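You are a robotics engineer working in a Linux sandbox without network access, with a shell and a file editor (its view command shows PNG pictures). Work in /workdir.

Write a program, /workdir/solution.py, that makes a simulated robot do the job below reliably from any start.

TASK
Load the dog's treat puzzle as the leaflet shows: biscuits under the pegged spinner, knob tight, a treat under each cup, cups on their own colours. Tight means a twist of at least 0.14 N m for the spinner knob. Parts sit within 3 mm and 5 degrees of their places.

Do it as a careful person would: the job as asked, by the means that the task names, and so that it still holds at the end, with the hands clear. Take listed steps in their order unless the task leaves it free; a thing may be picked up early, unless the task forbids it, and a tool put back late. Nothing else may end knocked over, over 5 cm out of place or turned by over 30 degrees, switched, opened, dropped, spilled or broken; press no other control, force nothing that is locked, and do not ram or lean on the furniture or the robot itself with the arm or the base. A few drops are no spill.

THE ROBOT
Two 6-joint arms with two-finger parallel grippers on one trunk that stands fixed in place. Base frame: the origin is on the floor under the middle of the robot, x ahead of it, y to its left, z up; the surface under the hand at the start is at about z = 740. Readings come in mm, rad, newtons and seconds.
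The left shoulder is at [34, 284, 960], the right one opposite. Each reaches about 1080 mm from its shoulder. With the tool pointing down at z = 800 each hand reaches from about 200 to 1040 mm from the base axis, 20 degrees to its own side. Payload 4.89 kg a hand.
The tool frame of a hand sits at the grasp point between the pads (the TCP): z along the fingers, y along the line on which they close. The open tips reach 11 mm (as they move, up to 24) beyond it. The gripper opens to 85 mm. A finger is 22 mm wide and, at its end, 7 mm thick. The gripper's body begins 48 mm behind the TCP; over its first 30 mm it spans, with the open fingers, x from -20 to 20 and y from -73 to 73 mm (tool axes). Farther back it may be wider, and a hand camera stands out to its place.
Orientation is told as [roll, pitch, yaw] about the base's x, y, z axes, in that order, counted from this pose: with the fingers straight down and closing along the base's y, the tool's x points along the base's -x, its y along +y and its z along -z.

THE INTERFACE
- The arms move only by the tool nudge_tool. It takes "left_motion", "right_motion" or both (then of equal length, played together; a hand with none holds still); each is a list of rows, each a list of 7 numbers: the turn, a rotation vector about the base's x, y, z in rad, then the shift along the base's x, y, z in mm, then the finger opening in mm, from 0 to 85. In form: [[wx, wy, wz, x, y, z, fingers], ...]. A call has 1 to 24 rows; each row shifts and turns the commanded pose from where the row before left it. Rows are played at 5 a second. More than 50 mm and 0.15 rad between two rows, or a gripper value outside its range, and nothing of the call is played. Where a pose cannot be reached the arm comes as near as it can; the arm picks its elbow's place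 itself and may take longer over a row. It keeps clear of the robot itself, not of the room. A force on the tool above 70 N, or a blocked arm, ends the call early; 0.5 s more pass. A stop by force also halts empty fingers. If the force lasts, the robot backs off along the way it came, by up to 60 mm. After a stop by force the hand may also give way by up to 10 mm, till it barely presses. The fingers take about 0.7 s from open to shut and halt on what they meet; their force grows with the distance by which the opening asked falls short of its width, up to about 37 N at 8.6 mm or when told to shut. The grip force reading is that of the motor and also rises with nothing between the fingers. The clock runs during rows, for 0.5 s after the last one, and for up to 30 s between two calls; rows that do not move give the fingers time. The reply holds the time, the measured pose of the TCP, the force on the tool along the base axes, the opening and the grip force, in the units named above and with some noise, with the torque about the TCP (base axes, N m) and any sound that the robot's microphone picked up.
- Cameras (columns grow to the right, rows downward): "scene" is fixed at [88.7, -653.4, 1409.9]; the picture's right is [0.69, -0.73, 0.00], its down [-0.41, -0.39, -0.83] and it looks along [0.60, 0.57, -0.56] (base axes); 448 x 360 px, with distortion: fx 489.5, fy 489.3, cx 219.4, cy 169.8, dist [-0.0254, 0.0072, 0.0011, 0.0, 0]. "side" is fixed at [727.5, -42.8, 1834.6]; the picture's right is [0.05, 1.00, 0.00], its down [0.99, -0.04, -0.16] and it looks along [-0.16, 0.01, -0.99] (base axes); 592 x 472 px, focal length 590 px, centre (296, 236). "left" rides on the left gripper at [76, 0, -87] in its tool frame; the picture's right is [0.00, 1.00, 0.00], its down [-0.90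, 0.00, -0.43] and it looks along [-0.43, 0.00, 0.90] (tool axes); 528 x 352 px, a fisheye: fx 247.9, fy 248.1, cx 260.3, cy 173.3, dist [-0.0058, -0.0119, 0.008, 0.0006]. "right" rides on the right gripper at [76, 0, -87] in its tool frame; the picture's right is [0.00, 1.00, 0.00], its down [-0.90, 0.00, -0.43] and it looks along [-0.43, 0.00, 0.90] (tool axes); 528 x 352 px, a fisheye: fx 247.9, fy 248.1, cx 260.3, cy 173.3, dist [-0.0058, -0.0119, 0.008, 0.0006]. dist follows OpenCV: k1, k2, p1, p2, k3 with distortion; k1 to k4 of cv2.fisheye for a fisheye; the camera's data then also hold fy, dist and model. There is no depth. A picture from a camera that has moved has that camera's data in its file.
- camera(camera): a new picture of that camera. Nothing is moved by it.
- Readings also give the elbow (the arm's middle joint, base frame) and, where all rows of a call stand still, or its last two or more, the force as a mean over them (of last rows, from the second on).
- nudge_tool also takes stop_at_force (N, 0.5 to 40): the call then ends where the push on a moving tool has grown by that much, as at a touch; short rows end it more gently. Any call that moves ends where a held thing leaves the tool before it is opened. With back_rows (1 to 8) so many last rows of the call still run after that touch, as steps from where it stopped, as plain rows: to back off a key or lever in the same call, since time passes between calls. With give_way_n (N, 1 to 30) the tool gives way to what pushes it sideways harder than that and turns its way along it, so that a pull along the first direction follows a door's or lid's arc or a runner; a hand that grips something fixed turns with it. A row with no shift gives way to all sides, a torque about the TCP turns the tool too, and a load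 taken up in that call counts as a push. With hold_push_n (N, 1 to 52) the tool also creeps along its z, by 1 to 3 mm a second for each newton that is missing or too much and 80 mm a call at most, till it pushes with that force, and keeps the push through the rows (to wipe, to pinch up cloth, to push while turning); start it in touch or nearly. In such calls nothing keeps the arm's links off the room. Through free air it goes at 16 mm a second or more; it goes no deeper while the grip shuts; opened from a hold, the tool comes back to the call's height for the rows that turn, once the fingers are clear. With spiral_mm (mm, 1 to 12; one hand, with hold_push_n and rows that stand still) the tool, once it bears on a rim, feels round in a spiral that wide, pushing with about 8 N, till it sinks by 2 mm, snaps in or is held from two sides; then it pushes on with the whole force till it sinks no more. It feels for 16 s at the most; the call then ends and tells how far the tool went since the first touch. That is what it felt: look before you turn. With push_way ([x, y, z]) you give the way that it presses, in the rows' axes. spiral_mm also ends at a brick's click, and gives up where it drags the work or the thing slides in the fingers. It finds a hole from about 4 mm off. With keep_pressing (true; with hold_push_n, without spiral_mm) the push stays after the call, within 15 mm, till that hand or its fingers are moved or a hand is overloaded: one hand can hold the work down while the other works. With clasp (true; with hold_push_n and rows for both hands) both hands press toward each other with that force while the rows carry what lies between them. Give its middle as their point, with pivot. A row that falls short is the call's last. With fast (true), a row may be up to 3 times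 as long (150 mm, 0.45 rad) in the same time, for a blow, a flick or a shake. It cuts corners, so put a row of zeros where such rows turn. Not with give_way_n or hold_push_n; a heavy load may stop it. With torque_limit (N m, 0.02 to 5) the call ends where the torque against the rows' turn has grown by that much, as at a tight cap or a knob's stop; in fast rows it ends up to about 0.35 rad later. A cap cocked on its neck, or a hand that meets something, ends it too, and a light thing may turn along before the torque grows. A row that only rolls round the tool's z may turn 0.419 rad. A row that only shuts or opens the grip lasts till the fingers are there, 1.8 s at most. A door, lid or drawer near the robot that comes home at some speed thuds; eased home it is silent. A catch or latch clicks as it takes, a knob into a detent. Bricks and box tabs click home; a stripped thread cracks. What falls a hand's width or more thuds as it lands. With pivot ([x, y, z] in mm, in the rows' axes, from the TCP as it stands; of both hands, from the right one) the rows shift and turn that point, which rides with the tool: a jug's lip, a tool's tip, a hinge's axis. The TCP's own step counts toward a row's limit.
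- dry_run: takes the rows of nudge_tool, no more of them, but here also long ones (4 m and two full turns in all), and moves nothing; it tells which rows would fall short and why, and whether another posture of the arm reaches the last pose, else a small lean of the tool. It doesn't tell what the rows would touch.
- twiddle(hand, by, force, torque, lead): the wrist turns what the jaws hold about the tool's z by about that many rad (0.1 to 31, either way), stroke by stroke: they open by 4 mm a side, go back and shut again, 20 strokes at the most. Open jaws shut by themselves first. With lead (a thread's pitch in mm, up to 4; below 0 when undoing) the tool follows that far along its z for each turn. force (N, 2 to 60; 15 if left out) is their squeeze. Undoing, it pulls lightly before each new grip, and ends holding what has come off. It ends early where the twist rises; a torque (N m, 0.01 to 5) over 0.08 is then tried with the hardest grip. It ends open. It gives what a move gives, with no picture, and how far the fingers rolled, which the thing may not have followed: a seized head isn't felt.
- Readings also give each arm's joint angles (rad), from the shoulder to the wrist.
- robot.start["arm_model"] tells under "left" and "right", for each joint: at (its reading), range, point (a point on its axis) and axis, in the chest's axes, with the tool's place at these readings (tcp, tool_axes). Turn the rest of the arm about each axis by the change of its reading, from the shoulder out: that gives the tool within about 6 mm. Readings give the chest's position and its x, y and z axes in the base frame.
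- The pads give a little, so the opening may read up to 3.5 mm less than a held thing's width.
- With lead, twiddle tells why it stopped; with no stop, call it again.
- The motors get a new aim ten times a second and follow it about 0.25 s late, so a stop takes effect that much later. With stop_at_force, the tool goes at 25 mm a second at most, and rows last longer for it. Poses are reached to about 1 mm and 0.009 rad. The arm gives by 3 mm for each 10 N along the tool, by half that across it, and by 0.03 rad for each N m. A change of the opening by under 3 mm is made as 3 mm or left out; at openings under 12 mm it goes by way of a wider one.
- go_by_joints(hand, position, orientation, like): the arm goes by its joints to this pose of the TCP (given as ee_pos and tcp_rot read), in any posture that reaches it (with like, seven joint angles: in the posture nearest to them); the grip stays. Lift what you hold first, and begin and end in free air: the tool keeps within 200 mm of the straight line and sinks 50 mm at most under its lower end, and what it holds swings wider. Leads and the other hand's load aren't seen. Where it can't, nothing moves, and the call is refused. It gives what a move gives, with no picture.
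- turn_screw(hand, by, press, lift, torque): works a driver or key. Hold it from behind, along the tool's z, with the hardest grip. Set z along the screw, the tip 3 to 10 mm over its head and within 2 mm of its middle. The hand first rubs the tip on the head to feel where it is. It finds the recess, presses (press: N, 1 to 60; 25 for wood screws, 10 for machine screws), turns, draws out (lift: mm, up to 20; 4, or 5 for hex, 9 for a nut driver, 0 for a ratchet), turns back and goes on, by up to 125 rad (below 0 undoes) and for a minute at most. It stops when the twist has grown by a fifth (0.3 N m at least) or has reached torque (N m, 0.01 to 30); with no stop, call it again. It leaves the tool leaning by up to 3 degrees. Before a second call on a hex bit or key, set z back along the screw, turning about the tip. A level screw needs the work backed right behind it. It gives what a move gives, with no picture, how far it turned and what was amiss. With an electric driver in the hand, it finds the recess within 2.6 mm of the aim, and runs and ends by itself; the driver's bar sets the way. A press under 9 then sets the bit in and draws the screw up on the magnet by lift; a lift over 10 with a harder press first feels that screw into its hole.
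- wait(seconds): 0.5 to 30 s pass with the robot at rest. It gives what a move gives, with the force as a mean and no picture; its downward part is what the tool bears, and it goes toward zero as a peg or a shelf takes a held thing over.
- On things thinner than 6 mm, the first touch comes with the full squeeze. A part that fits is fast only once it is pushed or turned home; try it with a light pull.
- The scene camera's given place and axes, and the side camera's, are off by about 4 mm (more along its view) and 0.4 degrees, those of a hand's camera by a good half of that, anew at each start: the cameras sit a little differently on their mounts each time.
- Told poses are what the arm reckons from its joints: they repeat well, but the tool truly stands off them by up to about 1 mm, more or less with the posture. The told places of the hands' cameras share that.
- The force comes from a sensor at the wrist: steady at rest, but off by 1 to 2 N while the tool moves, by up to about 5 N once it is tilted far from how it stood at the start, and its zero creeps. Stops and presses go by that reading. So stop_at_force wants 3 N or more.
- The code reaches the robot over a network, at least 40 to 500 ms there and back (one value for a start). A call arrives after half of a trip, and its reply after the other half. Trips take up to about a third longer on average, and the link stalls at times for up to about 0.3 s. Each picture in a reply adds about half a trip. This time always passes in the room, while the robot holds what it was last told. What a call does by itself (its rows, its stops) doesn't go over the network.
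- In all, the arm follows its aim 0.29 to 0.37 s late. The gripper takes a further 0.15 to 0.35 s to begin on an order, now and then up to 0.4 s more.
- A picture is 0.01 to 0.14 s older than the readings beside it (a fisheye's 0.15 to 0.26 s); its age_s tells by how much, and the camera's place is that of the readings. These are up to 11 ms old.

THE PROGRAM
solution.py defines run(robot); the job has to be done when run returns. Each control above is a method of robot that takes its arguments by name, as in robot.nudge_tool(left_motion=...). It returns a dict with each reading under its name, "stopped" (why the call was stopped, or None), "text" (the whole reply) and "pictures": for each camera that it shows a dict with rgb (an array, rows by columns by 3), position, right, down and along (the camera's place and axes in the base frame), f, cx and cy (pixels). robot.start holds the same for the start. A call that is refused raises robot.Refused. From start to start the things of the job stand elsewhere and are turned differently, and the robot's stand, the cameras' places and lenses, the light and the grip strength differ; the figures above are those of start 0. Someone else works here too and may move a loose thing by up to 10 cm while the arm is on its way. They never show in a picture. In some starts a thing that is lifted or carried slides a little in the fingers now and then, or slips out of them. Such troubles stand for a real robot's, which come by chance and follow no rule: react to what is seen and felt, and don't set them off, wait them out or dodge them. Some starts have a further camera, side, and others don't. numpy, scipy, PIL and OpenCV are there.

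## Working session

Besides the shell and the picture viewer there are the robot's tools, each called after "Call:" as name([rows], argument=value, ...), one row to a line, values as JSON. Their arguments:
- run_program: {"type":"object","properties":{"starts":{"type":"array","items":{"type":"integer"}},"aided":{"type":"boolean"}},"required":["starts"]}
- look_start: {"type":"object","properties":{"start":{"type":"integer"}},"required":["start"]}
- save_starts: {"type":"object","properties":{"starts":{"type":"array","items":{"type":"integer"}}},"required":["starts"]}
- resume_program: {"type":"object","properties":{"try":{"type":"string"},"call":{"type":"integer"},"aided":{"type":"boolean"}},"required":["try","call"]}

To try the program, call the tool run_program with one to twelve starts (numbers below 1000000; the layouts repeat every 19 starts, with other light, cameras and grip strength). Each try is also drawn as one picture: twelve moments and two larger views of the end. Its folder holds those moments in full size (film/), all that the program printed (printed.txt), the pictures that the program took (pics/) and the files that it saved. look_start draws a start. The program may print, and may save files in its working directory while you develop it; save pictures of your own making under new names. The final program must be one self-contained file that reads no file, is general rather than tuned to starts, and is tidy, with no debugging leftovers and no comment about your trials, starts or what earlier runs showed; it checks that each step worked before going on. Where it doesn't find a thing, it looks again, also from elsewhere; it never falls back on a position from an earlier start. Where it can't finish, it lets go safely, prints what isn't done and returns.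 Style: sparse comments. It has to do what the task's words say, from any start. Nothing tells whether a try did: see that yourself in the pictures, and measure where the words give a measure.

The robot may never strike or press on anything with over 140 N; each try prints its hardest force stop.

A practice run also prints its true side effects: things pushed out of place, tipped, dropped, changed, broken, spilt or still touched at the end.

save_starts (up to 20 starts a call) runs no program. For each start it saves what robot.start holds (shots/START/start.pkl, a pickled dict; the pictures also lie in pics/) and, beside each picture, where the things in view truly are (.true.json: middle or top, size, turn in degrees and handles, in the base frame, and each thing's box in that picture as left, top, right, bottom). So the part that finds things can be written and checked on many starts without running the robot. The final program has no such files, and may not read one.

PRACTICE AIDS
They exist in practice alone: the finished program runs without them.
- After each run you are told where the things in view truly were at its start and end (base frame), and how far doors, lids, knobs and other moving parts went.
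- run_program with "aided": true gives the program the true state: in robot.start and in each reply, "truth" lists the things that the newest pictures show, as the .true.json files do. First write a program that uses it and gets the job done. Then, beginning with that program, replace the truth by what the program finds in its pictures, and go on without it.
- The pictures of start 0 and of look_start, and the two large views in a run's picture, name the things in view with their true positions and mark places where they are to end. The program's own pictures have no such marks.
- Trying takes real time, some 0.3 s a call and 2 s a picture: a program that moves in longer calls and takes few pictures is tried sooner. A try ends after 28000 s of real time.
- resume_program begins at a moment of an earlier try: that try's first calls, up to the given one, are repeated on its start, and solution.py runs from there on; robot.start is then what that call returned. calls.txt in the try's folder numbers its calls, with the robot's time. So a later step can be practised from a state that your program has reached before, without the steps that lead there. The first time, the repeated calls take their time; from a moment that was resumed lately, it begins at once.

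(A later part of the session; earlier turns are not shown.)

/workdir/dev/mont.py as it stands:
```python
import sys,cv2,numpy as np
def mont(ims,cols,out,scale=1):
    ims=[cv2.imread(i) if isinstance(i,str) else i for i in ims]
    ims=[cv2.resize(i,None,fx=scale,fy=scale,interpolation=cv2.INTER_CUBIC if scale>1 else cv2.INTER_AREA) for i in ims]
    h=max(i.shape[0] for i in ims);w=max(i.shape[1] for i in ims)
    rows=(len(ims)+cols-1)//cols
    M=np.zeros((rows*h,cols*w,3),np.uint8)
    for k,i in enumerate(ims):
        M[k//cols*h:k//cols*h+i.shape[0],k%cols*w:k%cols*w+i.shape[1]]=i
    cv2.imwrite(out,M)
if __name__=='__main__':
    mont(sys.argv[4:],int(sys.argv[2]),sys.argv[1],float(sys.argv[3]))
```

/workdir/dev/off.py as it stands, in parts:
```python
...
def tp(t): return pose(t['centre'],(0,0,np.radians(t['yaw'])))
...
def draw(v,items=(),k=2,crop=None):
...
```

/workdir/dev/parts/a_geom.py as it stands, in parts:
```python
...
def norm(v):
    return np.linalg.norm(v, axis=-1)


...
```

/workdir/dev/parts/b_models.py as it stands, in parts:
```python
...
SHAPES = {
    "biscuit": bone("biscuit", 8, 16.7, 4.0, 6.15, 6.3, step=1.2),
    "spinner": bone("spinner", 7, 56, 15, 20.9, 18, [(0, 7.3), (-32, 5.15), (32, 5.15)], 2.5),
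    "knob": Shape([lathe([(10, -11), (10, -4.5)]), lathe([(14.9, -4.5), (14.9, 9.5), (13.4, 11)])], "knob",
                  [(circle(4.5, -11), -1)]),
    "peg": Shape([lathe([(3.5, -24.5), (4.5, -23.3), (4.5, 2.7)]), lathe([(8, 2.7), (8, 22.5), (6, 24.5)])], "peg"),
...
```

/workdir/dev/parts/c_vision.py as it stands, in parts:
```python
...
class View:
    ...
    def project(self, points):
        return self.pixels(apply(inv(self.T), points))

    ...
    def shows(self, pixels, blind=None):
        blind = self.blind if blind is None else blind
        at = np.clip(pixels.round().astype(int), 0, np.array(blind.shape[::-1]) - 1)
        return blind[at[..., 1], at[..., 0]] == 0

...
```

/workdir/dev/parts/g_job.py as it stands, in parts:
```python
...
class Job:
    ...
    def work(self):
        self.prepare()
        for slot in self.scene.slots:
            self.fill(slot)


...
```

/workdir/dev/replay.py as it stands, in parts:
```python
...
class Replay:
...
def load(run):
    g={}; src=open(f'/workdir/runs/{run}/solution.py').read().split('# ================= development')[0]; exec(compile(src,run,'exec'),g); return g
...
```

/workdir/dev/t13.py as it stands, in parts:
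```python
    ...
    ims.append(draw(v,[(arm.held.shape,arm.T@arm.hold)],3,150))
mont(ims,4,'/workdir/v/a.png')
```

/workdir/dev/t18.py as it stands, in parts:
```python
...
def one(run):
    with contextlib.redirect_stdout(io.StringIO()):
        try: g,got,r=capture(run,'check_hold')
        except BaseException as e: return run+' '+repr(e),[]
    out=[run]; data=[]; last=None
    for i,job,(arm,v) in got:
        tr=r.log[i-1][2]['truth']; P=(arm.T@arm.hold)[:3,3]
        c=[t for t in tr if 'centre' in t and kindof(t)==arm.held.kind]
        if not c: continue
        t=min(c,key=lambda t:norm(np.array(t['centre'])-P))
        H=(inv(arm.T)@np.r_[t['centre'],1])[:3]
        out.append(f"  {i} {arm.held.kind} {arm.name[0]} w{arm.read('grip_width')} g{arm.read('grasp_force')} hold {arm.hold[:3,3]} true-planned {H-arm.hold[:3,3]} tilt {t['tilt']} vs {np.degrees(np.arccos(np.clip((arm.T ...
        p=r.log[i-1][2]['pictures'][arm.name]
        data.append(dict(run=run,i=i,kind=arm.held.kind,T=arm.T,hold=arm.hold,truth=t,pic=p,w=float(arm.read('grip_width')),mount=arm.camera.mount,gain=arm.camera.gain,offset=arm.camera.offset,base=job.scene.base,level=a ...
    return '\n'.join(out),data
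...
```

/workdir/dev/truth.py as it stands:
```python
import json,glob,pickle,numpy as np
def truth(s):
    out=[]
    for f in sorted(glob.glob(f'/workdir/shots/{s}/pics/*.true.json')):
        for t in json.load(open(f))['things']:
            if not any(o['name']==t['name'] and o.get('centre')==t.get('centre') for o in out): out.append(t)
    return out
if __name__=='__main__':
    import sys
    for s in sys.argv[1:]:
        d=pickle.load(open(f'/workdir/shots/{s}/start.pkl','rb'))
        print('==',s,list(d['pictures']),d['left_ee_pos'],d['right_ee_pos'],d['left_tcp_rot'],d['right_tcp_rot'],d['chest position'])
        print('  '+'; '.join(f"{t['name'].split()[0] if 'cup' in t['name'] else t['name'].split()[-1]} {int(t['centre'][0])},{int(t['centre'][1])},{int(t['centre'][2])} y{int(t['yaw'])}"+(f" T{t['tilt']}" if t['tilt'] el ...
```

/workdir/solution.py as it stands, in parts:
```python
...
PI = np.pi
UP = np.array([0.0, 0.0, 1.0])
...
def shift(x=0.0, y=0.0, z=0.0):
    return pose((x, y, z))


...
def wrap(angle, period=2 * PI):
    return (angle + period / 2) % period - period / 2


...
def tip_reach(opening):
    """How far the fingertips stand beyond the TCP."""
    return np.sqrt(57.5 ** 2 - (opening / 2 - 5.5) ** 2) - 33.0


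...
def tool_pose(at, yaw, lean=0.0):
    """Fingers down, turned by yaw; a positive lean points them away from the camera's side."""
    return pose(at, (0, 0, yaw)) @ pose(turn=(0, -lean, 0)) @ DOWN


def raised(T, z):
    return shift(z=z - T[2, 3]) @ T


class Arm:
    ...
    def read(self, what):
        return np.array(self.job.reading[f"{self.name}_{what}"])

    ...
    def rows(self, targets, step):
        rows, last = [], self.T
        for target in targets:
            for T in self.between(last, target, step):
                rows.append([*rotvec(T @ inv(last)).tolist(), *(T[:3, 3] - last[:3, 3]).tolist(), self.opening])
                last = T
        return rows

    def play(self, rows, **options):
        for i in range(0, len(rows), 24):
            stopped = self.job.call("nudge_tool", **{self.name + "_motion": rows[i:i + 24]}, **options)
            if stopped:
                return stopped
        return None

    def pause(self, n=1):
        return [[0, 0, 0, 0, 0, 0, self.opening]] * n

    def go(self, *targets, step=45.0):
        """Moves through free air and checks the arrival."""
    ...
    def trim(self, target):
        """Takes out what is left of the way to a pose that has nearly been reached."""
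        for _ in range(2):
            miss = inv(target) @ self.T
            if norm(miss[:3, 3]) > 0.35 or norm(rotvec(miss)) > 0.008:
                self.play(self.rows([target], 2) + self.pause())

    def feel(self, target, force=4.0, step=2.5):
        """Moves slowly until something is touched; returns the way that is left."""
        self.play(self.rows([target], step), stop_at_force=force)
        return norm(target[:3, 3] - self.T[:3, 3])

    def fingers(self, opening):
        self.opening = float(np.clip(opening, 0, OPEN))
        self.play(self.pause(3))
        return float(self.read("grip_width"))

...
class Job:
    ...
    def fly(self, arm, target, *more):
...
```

```bash
cd /workdir/dev; sed -i 's/Pool(6)/Pool(2)/' t18.py; time python t18.py $(cd ../runs; ls -d 012_*) > t18.out; cut -c1-130 t18.out | sed 's/true-planned/d/; s/  */ /g' | awk '{print}' | grep -v "^$" | head -150
```

```text
012_start19
 51 biscuit l w43.7 g22.5 hold [-0.28 0. 25.94] d [ 0.1 -0.7 -0.14] tilt 0 vs 0 yaw 0
 74 biscuit r w43.7 g21.5 hold [-4.25 0. 24.64] d [-0.58 -0.21 -0. ] tilt 0 vs 0 yaw 0
 98 spinner l w36.1 g39.7 hold [-0.08 -0. 18.62] d [-0.96 -0.53 0.18] tilt 0 vs 0 yaw 0
 120 knob l w29.7 g34.9 hold [-0.03 0. 18.63] d [-0.66 -0.41 0.06] tilt 0 vs 0 yaw 76
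 147 peg r w16.0 g27.0 hold [ 0.54 0. 29.43] d [-0.41 -0.18 -0.33] tilt 0 vs 0 yaw 56
 173 treat r w17.9 g21.0 hold [-0.36 0. 24.93] d [-0.08 0.06 -0.03] tilt 0 vs 1 yaw -42
 195 treat r w17.9 g22.6 hold [-0.01 -0. 24.03] d [0.02 0.44 0.07] tilt 0 vs 0 yaw -25
 219 treat r w17.6 g20.2 hold [ 0.5 0. 24.34] d [-0.06 0.81 0.67] tilt 0 vs 0 yaw -71
 243 blue r w40.9 g25.4 hold [-0.57 -0. 22.89] d [-1.04 0.08 0.83] tilt 1 vs 0 yaw 8
 267 orange r w41.2 g30.5 hold [-0.8 -0. 21.83] d [0.32 0.12 0.47] tilt 0 vs 0 yaw -3
 291 red r w41.2 g30.8 hold [ 0.09 -0. 22.13] d [-0.85 0.29 -0.04] tilt 0 vs 0 yaw 1
012_start20
 82 biscuit l w44.8 g17.6 hold [ 0.66 0. 24.54] d [-0.31 0.19 0.36] tilt 0 vs 0 yaw -0
 84 biscuit l w44.8 g17.3 hold [ 0.07 -0.12 25.5 ] d [-0.08 -0.12 -1.19] tilt 5 vs 0 yaw 0
 108 biscuit l w44.8 g18.4 hold [-0.27 0. 24.64] d [-0.95 -0.51 -0.15] tilt 0 vs 0 yaw 0
 110 biscuit l w44.8 g18.0 hold [-1.31 0.12 25.75] d [ 1.06 -0.79 -1.47] tilt 5 vs 1 yaw 0
012_start21
 51 biscuit l w44.3 g17.0 hold [-0.17 -0. 25.24] d [-0.51 0.26 -0.83] tilt 1 vs 1 yaw 0
 90 biscuit l w44.6 g18.1 hold [-4.09 -0. 25.51] d [ 0.84 -0.32 -1.14] tilt 1 vs 0 yaw 1
 123 spinner l w36.0 g24.9 hold [ 0.15 0. 18.03] d [ 0.92 0.26 -1.33] tilt 0 vs 0 yaw 1
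 150 knob r w29.5 g24.8 hold [ 0.65 -0. 18.43] d [ 0.18 0.59 -0.73] tilt 0 vs 0 yaw 66
 176 peg r w15.8 g21.5 hold [-3.58 -0. 39.38] d [ 1.45 -0.35 -1.17] tilt 1 vs 0 yaw 87
 202 treat l w18.4 g17.3 hold [-0.61 0. 26.43] d [-0.1 0.69 -1.03] tilt 0 vs 0 yaw 35
 226 treat l w18.7 g18.1 hold [-0.01 -0. 25.63] d [-0.51 0.68 -0.82] tilt 1 vs 0 yaw -1
 252 treat l w18.4 g18.2 hold [ 0.3 0. 25.53] d [-0.45 0.25 -0.53] tilt 0 vs 0 yaw -10
 277 blue r w40.7 g18.7 hold [-0.02 -0. 21.34] d [ 0.33 0.53 -1.14] tilt 0 vs 0 yaw -1
 283 blue r w40.7 g18.8 hold [-0.13 0.01 21.19] d [ 0.72 0.1 -0.28] tilt 0 vs 0 yaw -1
 287 blue r w40.7 g18.8 hold [ 0.1 -0.34 21.13] d [-0.24 0.2 -0.23] tilt 0 vs 0 yaw -2
 314 orange l w40.3 g18.9 hold [ 0.5 0. 22.24] d [-2.03 0.69 -1.04] tilt 0 vs 0 yaw -0
 340 red l w40.7 g18.6 hold [-0.09 -0. 17.23] d [-0.13 0.95 -1.14] tilt 0 vs 0 yaw -6
 345 red l w40.7 g18.9 hold [ 0.29 0.06 17.34] d [-0.76 0.16 -0.94] tilt 0 vs 0 yaw -5
 349 red l w40.7 g19.2 hold [ 0.03 0.23 17.17] d [-0.97 0.07 -0.67] tilt 0 vs 0 yaw -5
 355 red l w40.7 g19.0 hold [ 0.17 0.22 17.11] d [-0.7 0.48 0.09] tilt 1 vs 0 yaw -5
 379 red l w40.3 g18.7 hold [-0.81 0. 21.63] d [-0.47 0.09 -0.42] tilt 1 vs 1 yaw -1
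012_start22
 51 biscuit l w42.9 g21.5 hold [-0.18 0. 25.23] d [ 0.68 0.52 -1.03] tilt 0 vs 0 yaw 0
 83 biscuit l w42.1 g13.6 hold [ 0.18 -0. 24.09] d [0.08 0.78 0.05] tilt 0 vs 0 yaw 0
 87 biscuit l w42.1 g13.3 hold [-3.44 0.21 28.97] d [ 3.66 0.67 -4.82] tilt 5 vs 0 yaw 0
012_start24
 93 biscuit l w45.2 g18.2 hold [ 0.06 -0. 25.14] d [ 0.86 0. -0.24] tilt 0 vs 0 yaw -0
 95 biscuit l w45.2 g18.4 hold [-0.56 -0.4 26.62] d [ 1.09 0.34 -1.38] tilt 5 vs 0 yaw 0
 119 biscuit l w44.9 g17.4 hold [ 0.24 0. 25.17] d [-0.19 -0.23 -0.07] tilt 1 vs 0 yaw 0
 121 biscuit l w44.9 g18.1 hold [-0.63 -0.12 25.67] d [ 0.18 0.26 -0.33] tilt 4 vs 0 yaw -0
012_start25
 51 biscuit l w41.9 g13.0 hold [-0.11 0. 25.03] d [ 1.55 -0.29 0.08] tilt 0 vs 0 yaw -0
 53 biscuit l w41.9 g13.9 hold [-3.76 0.11 29.49] d [ 3.3 1.21 -4.2 ] tilt 1 vs 0 yaw -0
 93 biscuit l w42.9 g18.5 hold [-0.13 0. 25.23] d [ 1.2 -0.03 -0.34] tilt 1 vs 0 yaw 0
 95 biscuit l w42.9 g18.3 hold [-3.31 0.18 28.78] d [ 2.66 0.44 -4.28] tilt 3 vs 0 yaw 0
 119 biscuit l w42.9 g18.4 hold [-0.24 0. 25.03] d [ 1.75 0.9 -0.73] tilt 0 vs 0 yaw 1
 121 biscuit l w42.9 g18.7 hold [-3.21 0.16 28.47] d [ 3.02 0.79 -4.25] tilt 3 vs 0 yaw -0
012_start27
 51 biscuit l w42.9 g19.6 hold [-0.09 -0. 24.63] d [ 0.18 -0.16 0.33] tilt 0 vs 0 yaw -1
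 57 biscuit l w42.9 g20.6 hold [-2.62 -0.04 28.58] d [ 2.25 -0.31 -3.79] tilt 5 vs 0 yaw -1
 63 biscuit l w42.9 g20.3 hold [-2.48 0.11 28.58] d [ 2.64 -0.48 -4.53] tilt 8 vs 0 yaw -1
 69 biscuit l w42.9 g20.4 hold [-2.42 0.01 28.5 ] d [ 2.46 -0.22 -3.93] tilt 8 vs 0 yaw -0
 93 biscuit l w42.9 g20.3 hold [-0.34 -0. 24.77] d [-0.75 0.43 0.29] tilt 0 vs 0 yaw -1
 99 biscuit l w42.9 g20.2 hold [-3.05 -0.04 28.95] d [ 2.49 0.18 -4.01] tilt 5 vs 0 yaw -1
 104 biscuit l w42.9 g20.1 hold [-2.78 -0.03 28.96] d [ 2.42 0.37 -4.14] tilt 5 vs 0 yaw -1
 108 biscuit l w42.9 g20.1 hold [-2.82 0.01 28.94] d [ 2.37 0.5 -4.12] tilt 6 vs 0 yaw 0
 131 biscuit l w41.9 g17.2 hold [-0.34 -0. 23.88] d [-0.14 -0.37 -0.36] tilt 2 vs 0 yaw -0
 137 biscuit l w41.9 g17.1 hold [-3.21 -0.12 28.19] d [ 2.15 -0.26 -4.02] tilt 4 vs 0 yaw -2
 143 biscuit l w41.9 g17.2 hold [-2.81 -0.18 28.34] d [ 2.18 -0.18 -3.83] tilt 6 vs 0 yaw -1
 148 biscuit l w41.9 g16.9 hold [-3.32 -0.33 28.26] d [ 3.05 0.28 -4.35] tilt 7 vs 0 yaw -1
 170 biscuit l w41.9 g15.3 hold [ 0.09 -0. 23.5 ] d [-0.67 -0.21 -0.14] tilt 0 vs 0 yaw -0
 174 biscuit l w41.9 g16.0 hold [-3.86 -0.01 28.02] d [ 2.85 0.14 -4.88] tilt 5 vs 0 yaw -0
 178 biscuit l w41.9 g16.5 hold [-3.51 -0.04 28.06] d [ 3.13 0.77 -4.56] tilt 9 vs 0 yaw -0
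 184 biscuit l w41.9 g16.4 hold [-3.63 -0.06 28.02] d [ 2.97 0.56 -5.32] tilt 10 vs 0 yaw -0
012_start28
 51 biscuit l w42.4 g18.6 hold [ 0.23 0. 25.34] d [-0.23 0.2 0.06] tilt 0 vs 0 yaw -0
 83 biscuit l w42.4 g19.2 hold [ 0.01 0. 24.95] d [-0.84 -0.19 0.55] tilt 2 vs 0 yaw 0
 119 spinner l w35.9 g43.7 hold [-0.17 -0. 18.14] d [-0.26 -0.21 -1.94] tilt 0 vs 0 yaw -0
 143 spinner l w35.9 g44.5 hold [ 0.14 0. 18.04] d [ 0.52 0.58 -0.34] tilt 0 vs 0 yaw 0
 166 knob l w29.7 g43.8 hold [ 0.09 0. 18.64] d [-1.45 -0.28 0.36] tilt 0 vs 0 yaw 68
 190 peg l w15.9 g44.9 hold [ 0.28 0. 30.14] d [ 0.48 -0.23 -0.44] tilt 1 vs 0 yaw -33
 215 treat r w18.4 g26.1 hold [-0.09 0. 25.74] d [0.81 0.37 0.66] tilt 0 vs 0 yaw 85
 239 treat r w18.1 g29.0 hold [ 0.42 0. 26.44] d [0.02 0.25 0.75] tilt 1 vs 0 yaw 81
 263 treat r w18.4 g26.2 hold [-0.52 0. 25.54] d [0.41 0.66 0.56] tilt 0 vs 0 yaw -13
 287 blue r w40.5 g35.0 hold [-0.5 -0. 16.78] d [ 0.92 0.03 -0.42] tilt 0 vs 0 yaw -0
 311 orange r w40.5 g34.8 hold [-0.24 -0. 22.34] d [-0.1 0.47 0.56] tilt 0 vs 0 yaw -2
 317 orange r w40.5 g34.2 hold [-0.14 0.1 22.26] d [0.33 0.7 0.54] tilt 0 vs 0 yaw -3
 341 red r w41.3 g43.0 hold [ 0.37 -0. 21.64] d [0.54 0.09 0.46] tilt 0 vs 0 yaw -4
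012_start29
 51 biscuit l w44.9 g21.1 hold [-0.76 0. 25.14] d [-1.46 -0.1 -0.65] tilt 0 vs 0 yaw 0
 53 biscuit l w44.9 g21.1 hold [-2.54 0.2 25.75] d [ 0.97 -0.4 -1.28] tilt 6 vs 0 yaw 0
 105 biscuit l w44.9 g21.1 hold [ 0.51 0. 24.64] d [-0.41 0.27 -0.44] tilt 0 vs 0 yaw -0
 107 biscuit l w44.9 g21.8 hold [-0.55 0.41 24.87] d [ 0.61 -0.69 -0.67] tilt 0 vs 0 yaw 1
012_start34
 51 biscuit l w44.0 g19.8 hold [ 3.59 -0. 25.08] d [0.18 0.5 0.14] tilt 4 vs 0 yaw 1
 57 biscuit l w44.0 g19.4 hold [ 0.72 0.15 29.54] d [ 2.78 0.02 -3.89] tilt 3 vs 0 yaw 2
 63 biscuit l w44.0 g19.5 hold [ 0.36 -0.1 29.69] d [ 3.06 -0.11 -4.18] tilt 3 vs 0 yaw 2
 69 biscuit l w44.0 g19.6 hold [ 0.16 -0.06 29.78] d [ 3.51 0.01 -4.29] tilt 4 vs 0 yaw 2
 92 biscuit l w44.0 g17.8 hold [ 0.11 0. 25.34] d [-0.08 -0.25 0.16] tilt 0 vs 0 yaw -0
 94 biscuit l w44.0 g18.2 hold [-1.87 -0.15 28.44] d [ 1.84 -0.15 -2.93] tilt 2 vs 0 yaw -0
 118 biscuit l w44.0 g19.2 hold [ 0.94 0. 25.74] d [-0.44 0.1 0.56] tilt 0 vs 0 yaw -0
 120 biscuit l w44.0 g19.5 hold [-1.71 -0.36 28.85] d [ 2.57 0.27 -3.08] tilt 2 vs 0 yaw -0
 144 biscuit l w44.0 g19.8 hold [ 0.1 0. 24.44] d [ 0.4 -0.35 0.56] tilt 0 vs 0 yaw -0
 146 biscuit l w44.0 g19.8 hold [-2.06 0.08 27.7 ] d [ 2.65 0.16 -3.07] tilt 2 vs 0 yaw 0
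012_start35
 51 biscuit l w43.6 g21.1 hold [-0.15 0. 26.13] d [-0.02 0.15 -0.43] tilt 0 vs 0 yaw -1
 53 biscuit l w43.6 g21.3 hold [-2.57 -0.17 30.18] d [ 2.47 0.67 -3.67] tilt 2 vs 0 yaw 0
 77 biscuit l w43.2 g19.5 hold [ 0.2 0. 25.34] d [0.75 0.62 0.17] tilt 0 vs 0 yaw 0
 79 biscuit l w43.2 g18.9 hold [-2.39 0.04 29.29] d [ 3.05 0.78 -3.92] tilt 3 vs 0 yaw 0
 103 biscuit l w43.6 g19.2 hold [-0.02 0. 22.41] d [-0.28 0.18 1.2 ] tilt 2 vs 0 yaw 1
 121 biscuit l w42.8 g19.2 hold [ 0.01 0. 25.14] d [ 0.51 -0.35 -0.24] tilt 0 vs 0 yaw -0
 123 biscuit l w42.8 g19.1 hold [-3.16 -0.31 28.77] d [ 3.46 0.99 -2.99] tilt 4 vs 0 yaw 0
 146 biscuit l w43.6 g20.0 hold [-0.02 0. 25.14] d [0.1 0.42 0.26] tilt 0 vs 0 yaw -0
 148 biscuit l w43.6 g20.0 hold [-1.65 0.02 27.72] d [ 2.11 0.14 -1.78] tilt 3 vs 1 yaw 0
012_start37
 52 biscuit r w42.5 g16.6 hold [ 4.21 -0. 25.27] d [-0.27 0.6 1.16] tilt 7 vs 0 yaw 0
 56 biscuit r w42.5 g17.1 hold [-0.55 0.26 31.81] d [ 4.52 0.36 -6.32] tilt 6 vs 0 yaw -0
 62 biscuit r w42.5 g16.6 hold [-0.2 0.21 32.03] d [ 4.05 -0.39 -6.61] tilt 6 vs 0 yaw -0
 68 biscuit r w42.5 g16.3 hold [-0.32 0.18 32.27] d [ 4.76 -0.43 -6.99] tilt 6 vs 0 yaw 1
 93 biscuit l w43.1 g21.0 hold [ 0.58 0. 26.13] d [0.67 0.05 0.36] tilt 0 vs 0 yaw -0
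 95 biscuit l w43.1 g20.9 hold [-1.87 0.3 29.85] d [ 2.89 -0.23 -3.58] tilt 3 vs 0 yaw -0
 136 biscuit r w42.5 g17.6 hold [-0.18 -0. 24.35] d [ 0.45 -0.06 -0.12] tilt 0 vs 1 yaw -0
 140 biscuit r w42.5 g17.6 hold [-3.71 -0.04 28.97] d [ 4.07 0.56 -4.13] tilt 3 vs 0 yaw 0
 145 biscuit r w42.5 g17.4 hold [-3.72 0.07 28.95] d [ 3.83 0.06 -4.9 ] tilt 3 vs 0 yaw -0
 151 biscuit r w42.5 g17.1 hold [-3.58 0.2 28.94] d [ 4.2 -0.58 -3.14] tilt 6 vs 0 yaw -0
real	1m57.142s
user	3m20.597s
sys	0m2.389s
```

```bash
cd /workdir/dev; cat > t15.py <<'E'
from off import *
from replay import capture
import sys
ims=[]
g=__import__('replay').load('012_start27')
r=__import__('replay').Replay('012_start27',135); job=g['Job'](r); g['note']=lambda *a:None
views=[]
ol=g['Arm'].look
def look(self):
    v=ol(self); views.append((r.i,v)); return v
g['Arm'].look=look
try: job.work()
except BaseException as e: print(repr(e))
for i,v in views:
    if i<40: continue
    for t in r.log[i-1][2]['truth']:
        if 'biscuit' in t['name'] and t['tilt']<3 and norm(np.array(t['centre'])-v.eye)<215 and v.shows(v.project([t['centre']]))[0] and t['centre'][2]<760:
            d=norm(np.array(t['centre'])-v.eye)
            im=draw(v,[(SHAPES['biscuit'],tp(t))],5,160); cv2.putText(im,f"{i} {t['size']} d{d:.0f}",(5,20),0,0.5,(255,255,255)); ims.append(im)
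mont(ims,4,'/workdir/v/a.png')
E
python t15.py
```

```text
Trying again: the biscuit does not go into its place
Trying again: the biscuit does not go into its place
End()
```

View /workdir/v/a.png

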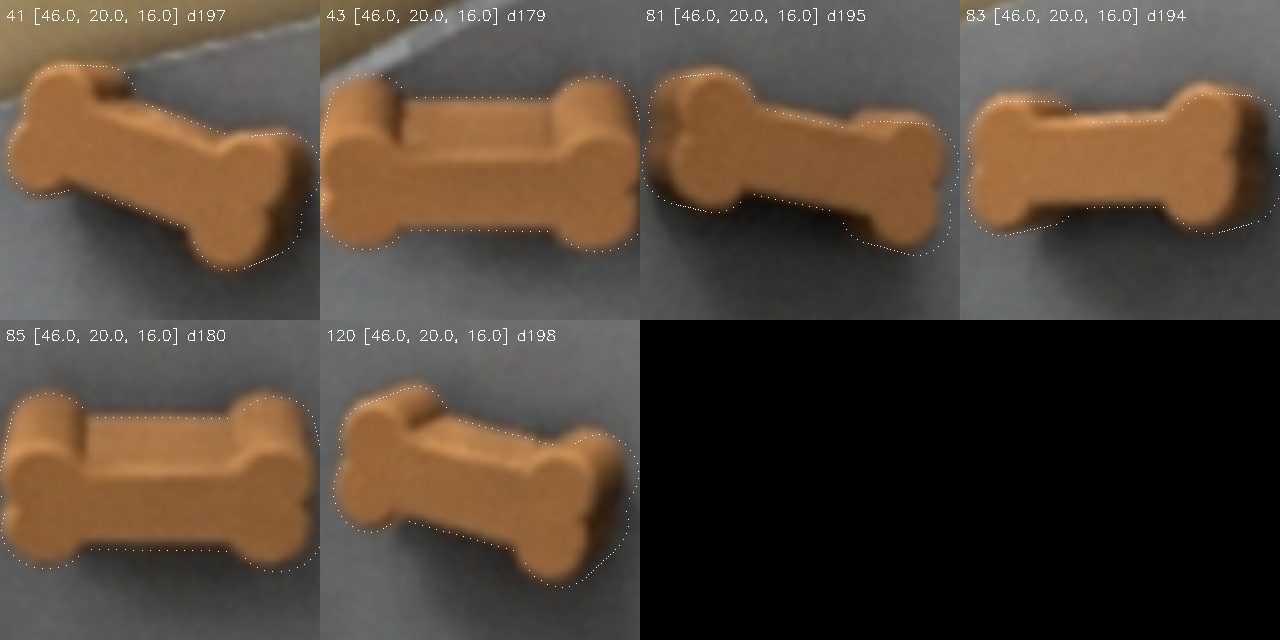

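```bash
cd /workdir/dev; cat > exp1.py <<'E'

def run(robot):
    np.set_printoptions(suppress=True, precision=2, linewidth=200)
    job = Job(robot)
    truth = robot.start['truth']
    def now(kind, at, arm):
        tr = robot.camera(camera=arm.name)['truth']
        c = [t for t in tr if kind in t['name'] and 'centre' in t and 'puzzle' not in t['name']]
        return min(c, key=lambda t: norm(np.array(t['centre']) - at))['centre'] if c else None
    for kind, W in (('biscuit', 45.7), ('treat', 20.0)):
        c = [t for t in truth if t['name'].split()[-1] == kind and t['tilt'] == 0 and t['centre'][0] < 900]
        if not c: continue
        others = [np.array(t['centre']) for t in truth if 'centre' in t and 'mat' not in t['name']]
        t = max(c, key=lambda t: sorted(norm(np.array(t['centre']) - o) for o in others)[1])
        at = np.array(t['centre'], float)
        arm = job.arms[0 if at[1] > 0 else 1]
        yaw = wrap(np.radians(t['yaw']) + PI / 2, PI) if kind == 'biscuit' else 0
        G = tool_pose(at + UP * ((3.5 if kind == 'biscuit' else -0.5) + tip_reach(W)), yaw)
        arm.opening = W + 13
        arm.go(raised(arm.T, 1000), raised(G, 1000), shift(z=30) @ G); arm.feel(G, 5); arm.trim(G)
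        print(kind, at, arm.name)
        for d in (0, 0.4, 0.8, 1.2, 1.6, 2.0, 2.5, 0.8, 1.2, 1.6):
            t0 = job.reading['clock']; w = arm.fingers(W - d); f = arm.read('grasp_force'); t1 = job.reading['clock']
            s = arm.play(arm.rows([shift(z=6) @ G], 3) + arm.pause(2))
            z = now(kind, at, arm)
            print(f' d {d} w {w} f {f} dt {t1-t0:.1f} | w {arm.read("grip_width")} f {arm.read("grasp_force")} lifted {z and z[2]-at[2]}', s or '')
            arm.play(arm.rows([G], 3) + arm.pause(1))
            arm.fingers(W + 8)
        arm.go(shift(z=60) @ G, raised(G, 1000))
        job.fly(arm, tool_pose((480, arm.side * 500, 1000), 0))
E
cat parts/*.py exp1.py > ../solution.py
```

```text
(no output)
```

Call:
run_program(starts=[20,25,27,19], aided=true)

```text
start 20: the program ran to its end; ended at 153 s after 110 calls; force stops 0; side effects: none; picture: runs/013_start20/film.png
truly, at the start (base frame, mm): treat puzzle base middle [835.0, 133.0, 775.0], turned -89.0 degrees; bone biscuit middle [685.0, 126.0, 756.0], turned 151.0 degrees; bone biscuit middle [714.0, 430.0, 756.0], turned -138.0 degrees; bone spinner middle [867.0, 468.0, 755.0], turned -166.0 degrees; lock peg middle [900.0, -228.0, 772.0], turned 59.0 degrees; round treat middle [748.0, -234.0, 756.0], turned 119.0 degrees; red paw cup middle [917.0, -120.0, 766.0], turned 41.0 degrees; round treat middle [771.0, -165.0, 756.0], turned 39.0 degrees; orange paw cup middle [668.0, -146.0, 762.0], turned 114.0 degrees; round treat middle [945.0, -228.0, 756.0], turned 114.0 degrees; blue paw cup middle [837.0, -230.0, 766.0], turned -2.0 degrees; spinner knob middle [696.0, 485.0, 759.0], turned -107.0 degrees; grey feeding mat middle [825.0, 133.0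, 754.0], turned -89.0 degrees
truly, at the end (base frame, mm): treat puzzle base middle [835.0, 133.0, 775.0], turned -89.0 degrees; bone biscuit middle [685.0, 128.0, 756.0], turned 151.0 degrees; bone biscuit middle [714.0, 430.0, 756.0], turned -138.0 degrees; bone spinner middle [867.0, 468.0, 755.0], turned -166.0 degrees; lock peg middle [900.0, -228.0, 772.0], turned 59.0 degrees; round treat middle [747.0, -235.0, 756.0], turned 124.0 degrees; red paw cup middle [917.0, -120.0, 766.0], turned 41.0 degrees; round treat middle [771.0, -165.0, 756.0], turned 39.0 degrees; orange paw cup middle [668.0, -146.0, 762.0], turned 114.0 degrees; round treat middle [945.0, -228.0, 756.0], turned 114.0 degrees; blue paw cup middle [837.0, -230.0, 766.0], turned -2.0 degrees; spinner knob middle [696.0, 485.0, 759.0], turned -107.0 degrees
biscuit [685. 126. 756.] left
 d 0 w 46.4 f 0.1 dt 1.7 | w 46.4 f 0.2 lifted 0.0 
 d 0.4 w 46.1 f 1.1 dt 1.7 | w 46.1 f 1.6 lifted 5.0 
 d 0.8 w 45.4 f 2.5 dt 1.7 | w 45.4 f 1.9 lifted 5.0 
 d 1.2 w 45.4 f 2.7 dt 1.7 | w 45.4 f 2.5 lifted 5.0 
 d 1.6 w 45.4 f 3.4 dt 1.7 | w 45.4 f 3.5 lifted 6.0 
 d 2.0 w 45.4 f 4.1 dt 2.4 | w 45.4 f 3.7 lifted 5.0 
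 d 2.5 w 45.1 f 5.1 dt 1.7 | w 45.1 f 5.7 lifted 5.0 
 d 0.8 w 45.4 f 1.9 dt 1.5 | w 45.4 f 2.2 lifted 6.0 
 d 1.2 w 45.4 f 2.3 dt 1.7 | w 45.4 f 2.4 lifted 5.0 
 d 1.6 w 45.4 f 2.4 dt 1.5 | w 45.4 f 2.6 lifted 5.0 
treat [ 748. -234.  756.] right
 d 0 w 19.8 f 0.7 dt 1.7 | w 19.8 f 0.9 lifted 7.0 
 d 0.4 w 19.8 f 0.0 dt 1.7 | w 19.8 f 0.0 lifted 0.0 
 d 0.8 w 19.5 f 1.7 dt 1.7 | w 19.5 f 1.8 lifted 7.0 
 d 1.2 w 19.5 f 0.6 dt 1.7 | w 19.5 f 0.8 lifted 7.0 
 d 1.6 w 19.2 f 1.5 dt 1.7 | w 19.2 f 2.1 lifted 6.0 
 d 2.0 w 19.2 f 2.4 dt 2.2 | w 19.2 f 2.6 lifted 5.0 
 d 2.5 w 18.9 f 5.1 dt 2.4 | w 18.9 f 5.2 lifted 5.0 
 d 0.8 w 19.5 f 0.1 dt 1.5 | w 19.5 f 0.7 lifted 7.0 
 d 1.2 w 19.2 f 1.7 dt 1.8 | w 19.2 f 1.8 lifted 7.0 
 d 1.6 w 19.2 f 2.6 dt 1.7 | w 19.2 f 2.6 lifted 6.0

start 25: the program ran to its end; ended at 190 s after 113 calls; force stops 0; side effects: none; picture: runs/013_start25/film.png
truly, at the start (base frame, mm): treat puzzle base middle [789.0, 68.0, 775.0], turned -90.0 degrees; bone biscuit middle [734.0, 442.0, 756.0], turned 25.0 degrees; bone biscuit middle [808.0, 253.0, 756.0], turned -29.0 degrees; bone spinner middle [900.0, 384.0, 755.0], turned -136.0 degrees; lock peg middle [750.0, -119.0, 772.0], turned 140.0 degrees; round treat middle [867.0, -292.0, 756.0], turned 135.0 degrees; red paw cup middle [919.0, -248.0, 766.0], turned -6.0 degrees; round treat middle [658.0, -88.0, 756.0], turned 114.0 degrees; orange paw cup middle [804.0, -128.0, 766.0], turned 79.0 degrees; round treat middle [805.0, -242.0, 756.0], turned -42.0 degrees; blue paw cup middle [620.0, 87.0, 763.0], turned 80.0 degrees; spinner knob middle [673.0, 391.0, 759.0], turned 32.0 degrees; grey feeding mat middle [779.0, 68.0, 754.0], turned -90.0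 degrees
truly, at the end (base frame, mm): treat puzzle base middle [789.0, 68.0, 775.0], turned -90.0 degrees; bone biscuit middle [734.0, 442.0, 756.0], turned 25.0 degrees; bone biscuit middle [807.0, 256.0, 755.0], turned -28.0 degrees; bone spinner middle [900.0, 384.0, 755.0], turned -136.0 degrees; lock peg middle [750.0, -119.0, 772.0], turned 140.0 degrees; round treat middle [867.0, -292.0, 756.0], turned 135.0 degrees; red paw cup middle [919.0, -248.0, 766.0], turned -6.0 degrees; round treat middle [659.0, -87.0, 756.0], turned 119.0 degrees; orange paw cup middle [804.0, -128.0, 766.0], turned 79.0 degrees; round treat middle [805.0, -242.0, 756.0], turned -42.0 degrees; blue paw cup middle [620.0, 87.0, 763.0], turned 80.0 degrees; spinner knob middle [673.0, 391.0, 759.0], turned 32.0 degrees
biscuit [808. 253. 756.] left
 d 0 w 46.4 f 0.0 dt 2.0 | w 46.4 f 0.1 lifted 0.0 
 d 0.4 w 46.1 f 1.1 dt 1.9 | w 46.1 f 1.7 lifted 6.0 
 d 0.8 w 45.4 f 2.2 dt 2.0 | w 45.4 f 2.6 lifted 5.0 
 d 1.2 w 45.4 f 2.9 dt 1.9 | w 45.4 f 3.5 lifted 5.0 
 d 1.6 w 45.4 f 4.6 dt 2.0 | w 45.4 f 4.4 lifted 6.0 
   call nudge_tool stopped in row 3 (left hand): the held thing left the tool; the commanded pose is now the measured one
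 d 2.0 w 43.5 f 0.3 dt 2.8 | w 43.5 f 0.2 lifted -1.0 
 d 2.5 w 43.5 f 0.6 dt 1.9 | w 43.5 f 0.6 lifted 0.0 
 d 0.8 w 44.8 f 0.0 dt 1.9 | w 44.8 f 1.2 lifted -1.0 
 d 1.2 w 44.8 f 0.1 dt 1.9 | w 45.1 f 2.3 lifted -1.0 
 d 1.6 w 44.2 f 0.4 dt 2.0 | w 44.5 f 1.1 lifted 0.0 
treat [658. -88. 756.] right
 d 0 w 19.8 f 0.1 dt 2.2 | w 19.8 f 0.1 lifted 0.0 
 d 0.4 w 19.5 f 1.1 dt 1.9 | w 19.5 f 1.3 lifted 5.0 
 d 0.8 w 19.8 f 0.9 dt 1.9 | w 19.8 f 1.2 lifted 6.0 
 d 1.2 w 19.5 f 2.3 dt 2.3 | w 19.5 f 2.3 lifted 6.0 
 d 1.6 w 19.5 f 2.7 dt 1.9 | w 19.5 f 3.2 lifted 6.0 
   call nudge_tool stopped in row 3 (right hand): the held thing left the tool; the commanded pose is now the measured one
 d 2.0 w 17.9 f 0.2 dt 2.4 | w 17.9 f 0.3 lifted 6.0 
 d 2.5 w 17.9 f 0.6 dt 2.0 | w 17.9 f 0.6 lifted 6.0 
 d 0.8 w 18.9 f 0.1 dt 1.9 | w 18.9 f 0.2 lifted 0.0 
 d 1.2 w 18.9 f 0.0 dt 1.9 | w 18.9 f 0.0 lifted 0.0 
 d 1.6 w 17.9 f 0.0 dt 1.9 | w 17.9 f 0.0 lifted 0.0

start 27: the program ran to its end; ended at 175 s after 112 calls; force stops 0; side effects: puzzle treat0 broken; picture: runs/013_start27/film.png
truly, at the start (base frame, mm): treat puzzle base middle [792.0, -4.0, 775.0], turned -175.0 degrees; bone biscuit middle [702.0, 212.0, 756.0], turned 58.0 degrees; bone biscuit middle [678.0, 302.0, 754.0], turned -108.0 degrees; bone spinner middle [929.0, 274.0, 755.0], turned -102.0 degrees; lock peg middle [952.0, -306.0, 772.0], turned -31.0 degrees; round treat middle [694.0, -128.0, 756.0], turned 177.0 degrees; red paw cup middle [881.0, -205.0, 766.0], turned 0.0 degrees; round treat middle [883.0, -419.0, 756.0], turned 9.0 degrees; orange paw cup middle [829.0, -330.0, 766.0], turned 161.0 degrees; round treat middle [885.0, -365.0, 756.0], turned 144.0 degrees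; blue paw cup middle [680.0, -427.0, 762.0], turned -69.0 degrees; spinner knob middle [794.0, 289.0, 759.0], turned 144.0 degrees; grey feeding mat middle [830.0, -40.0, 754.0], turned -90.0 degrees
truly, at the end (base frame, mm): treat puzzle base middle [792.0, -3.0, 775.0], turned -175.0 degrees; bone biscuit middle [702.0, 212.0, 756.0], turned 58.0 degrees; bone biscuit middle [678.0, 302.0, 754.0], turned -108.0 degrees; bone spinner middle [929.0, 274.0, 755.0], turned -102.0 degrees; lock peg middle [952.0, -306.0, 772.0], turned -31.0 degrees; round treat middle [694.0, -128.0, 755.0], turned 170.0 degrees; red paw cup middle [881.0, -205.0, 766.0], turned 0.0 degrees; round treat middle [883.0, -419.0, 756.0], turned 9.0 degrees; orange paw cup middle [829.0, -330.0, 766.0], turned 161.0 degrees; round treat middle [885.0, -365.0, 756.0], turned 144.0 degrees; blue paw cup middle [680.0, -427.0, 762.0], turned -69.0 degrees; spinner knob middle [794.0, 289.0, 759.0], turned 144.0 degrees
biscuit [702. 212. 756.] left
 d 0 w 46.4 f 0.1 dt 1.8 | w 46.4 f 0.1 lifted 0.0 
 d 0.4 w 46.1 f 0.9 dt 1.7 | w 45.4 f 1.4 lifted 6.0 
 d 0.8 w 45.4 f 2.1 dt 1.9 | w 45.4 f 2.1 lifted 5.0 
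 d 1.2 w 45.4 f 3.4 dt 1.7 | w 45.4 f 3.7 lifted 7.0 
   call nudge_tool stopped in row 3 (left hand): the held thing left the tool; the commanded pose is now the measured one
 d 1.6 w 46.1 f 1.3 dt 2.3 | w 44.8 f 0.0 lifted 0.0 
 d 2.0 w 43.5 f 0.1 dt 1.8 | w 43.5 f 0.0 lifted 0.0 
 d 2.5 w 43.5 f 0.1 dt 1.8 | w 43.5 f 0.1 lifted 0.0 
 d 0.8 w 44.8 f 0.0 dt 1.8 | w 44.8 f 0.0 lifted 0.0 
 d 1.2 w 44.8 f 0.0 dt 1.8 | w 44.8 f 0.1 lifted 0.0 
 d 1.6 w 44.8 f 0.0 dt 1.8 | w 44.8 f 0.0 lifted 0.0 
treat [ 694. -128.  756.] right
   call nudge_tool stopped in row 2 (right hand): the held thing left the tool; the commanded pose is now the measured one
 d 0 w 22.4 f 0.4 dt 2.2 | w 21.1 f 0.1 lifted 0.0 
 d 0.4 w 20.8 f 1.0 dt 1.8 | w 21.1 f 2.4 lifted 0.0 
 d 0.8 w 19.2 f 0.2 dt 1.8 | w 19.8 f 3.1 lifted -1.0 
 d 1.2 w 18.2 f 0.4 dt 1.8 | w 19.5 f 2.9 lifted -1.0 
   call nudge_tool stopped in row 3 (right hand): the held thing left the tool; the commanded pose is now the measured one
 d 1.6 w 18.9 f 0.1 dt 2.3 | w 18.9 f 0.1 lifted -1.0 
 d 2.0 w 18.2 f 0.0 dt 2.0 | w 18.2 f 0.1 lifted -1.0 
 d 2.5 w 17.9 f 0.1 dt 1.8 | w 17.9 f 0.0 lifted -1.0 
 d 0.8 w 19.2 f 0.1 dt 1.8 | w 19.2 f 0.2 lifted -1.0 
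 d 1.2 w 18.9 f 0.0 dt 1.6 | w 18.9 f 0.0 lifted -1.0 
 d 1.6 w 18.2 f 0.0 dt 1.9 | w 18.2 f 0.0 lifted -1.0

start 19: the program ran to its end; ended at 169 s after 112 calls; force stops 0; side effects: puzzle treat2 broken; picture: runs/013_start19/film.png
truly, at the start (base frame, mm): treat puzzle base middle [690.0, -40.0, 775.0], turned -90.0 degrees; bone biscuit middle [562.0, -99.0, 756.0], turned 149.0 degrees; bone biscuit middle [675.0, 147.0, 756.0], turned -22.0 degrees; bone spinner middle [778.0, 268.0, 755.0], turned -32.0 degrees; lock peg middle [772.0, -321.0, 772.0], turned 71.0 degrees; round treat middle [652.0, -267.0, 756.0], turned 178.0 degrees; red paw cup middle [644.0, -350.0, 766.0], turned -5.0 degrees; round treat middle [540.0, -16.0, 756.0], turned 131.0 degrees; orange paw cup middle [753.0, -408.0, 766.0], turned -141.0 degrees; round treat middle [547.0, -295.0, 756.0], turned -47.0 degrees; blue paw cup middle [517.0, -165.0, 762.0], turned -33.0 degrees; spinner knob middle [759.0, 147.0, 759.0], turned -111.0 degrees; grey feeding mat middle [680.0, -40.0, 754.0], turned -90.0 degrees; treat puzzle leaflet middle [944.0, -30.0, 873.0], turned -90.0 degrees
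truly, at the end (base frame, mm): treat puzzle base middle [690.0, -40.0, 775.0], turned -90.0 degrees; bone biscuit middle [562.0, -99.0, 756.0], turned 149.0 degrees; bone biscuit middle [674.0, 147.0, 756.0], turned -22.0 degrees; bone spinner middle [778.0, 268.0, 755.0], turned -32.0 degrees; lock peg middle [772.0, -321.0, 772.0], turned 71.0 degrees; round treat middle [652.0, -267.0, 756.0], turned 178.0 degrees; red paw cup middle [644.0, -350.0, 766.0], turned -5.0 degrees; round treat middle [540.0, -16.0, 756.0], turned 131.0 degrees; orange paw cup middle [753.0, -408.0, 766.0], turned -141.0 degrees; round treat middle [548.0, -295.0, 756.0], turned -45.0 degrees; blue paw cup middle [517.0, -165.0, 762.0], turned -33.0 degrees; spinner knob middle [759.0, 147.0, 759.0], turned -111.0 degrees
biscuit [675. 147. 756.] left
 d 0 w 46.5 f 0.1 dt 1.8 | w 46.5 f 0.0 lifted 0.0 
 d 0.4 w 45.6 f 1.4 dt 2.2 | w 45.6 f 1.3 lifted 5.0 
 d 0.8 w 45.6 f 3.2 dt 1.9 | w 45.6 f 3.2 lifted 6.0 
 d 1.2 w 45.6 f 4.0 dt 1.8 | w 45.6 f 3.6 lifted 6.0 
 d 1.6 w 45.6 f 4.0 dt 1.8 | w 45.6 f 4.4 lifted 6.0 
   call nudge_tool stopped in row 3 (left hand): the held thing left the tool; the commanded pose is now the measured one
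 d 2.0 w 44.5 f 2.3 dt 2.2 | w 44.5 f 2.7 lifted 5.0 
 d 2.5 w 44.5 f 3.6 dt 1.8 | w 44.5 f 3.8 lifted 6.0 
 d 0.8 w 45.1 f 0.0 dt 1.8 | w 45.1 f 0.1 lifted 0.0 
 d 1.2 w 45.1 f 0.0 dt 1.9 | w 45.1 f 0.0 lifted 0.0 
 d 1.6 w 44.5 f 1.4 dt 1.8 | w 44.5 f 1.5 lifted 5.0 
treat [ 547. -295.  756.] right
 d 0 w 19.9 f 0.3 dt 1.8 | w 19.9 f 0.0 lifted 7.0 
 d 0.4 w 19.9 f 0.1 dt 1.9 | w 19.9 f 0.1 lifted 0.0 
 d 0.8 w 19.6 f 2.2 dt 1.6 | w 19.6 f 1.8 lifted 7.0 
 d 1.2 w 19.6 f 2.8 dt 1.8 | w 19.6 f 3.0 lifted 7.0 
 d 1.6 w 19.3 f 3.8 dt 1.8 | w 19.3 f 3.6 lifted 6.0 
 d 2.0 w 19.3 f 3.7 dt 1.6 | w 19.3 f 4.0 lifted 6.0 
   call nudge_tool stopped in row 3 (right hand): the held thing left the tool; the commanded pose is now the measured one
 d 2.5 w 17.1 f 0.1 dt 2.5 | w 17.1 f 0.0 lifted 0.0 
 d 0.8 w 19.3 f 0.0 dt 1.6 | w 19.3 f 0.0 lifted 0.0 
 d 1.2 w 19.3 f 0.0 dt 1.8 | w 19.3 f 0.1 lifted 0.0 
 d 1.6 w 18.5 f 0.0 dt 1.8 | w 18.5 f 0.0 lifted 0.0
```

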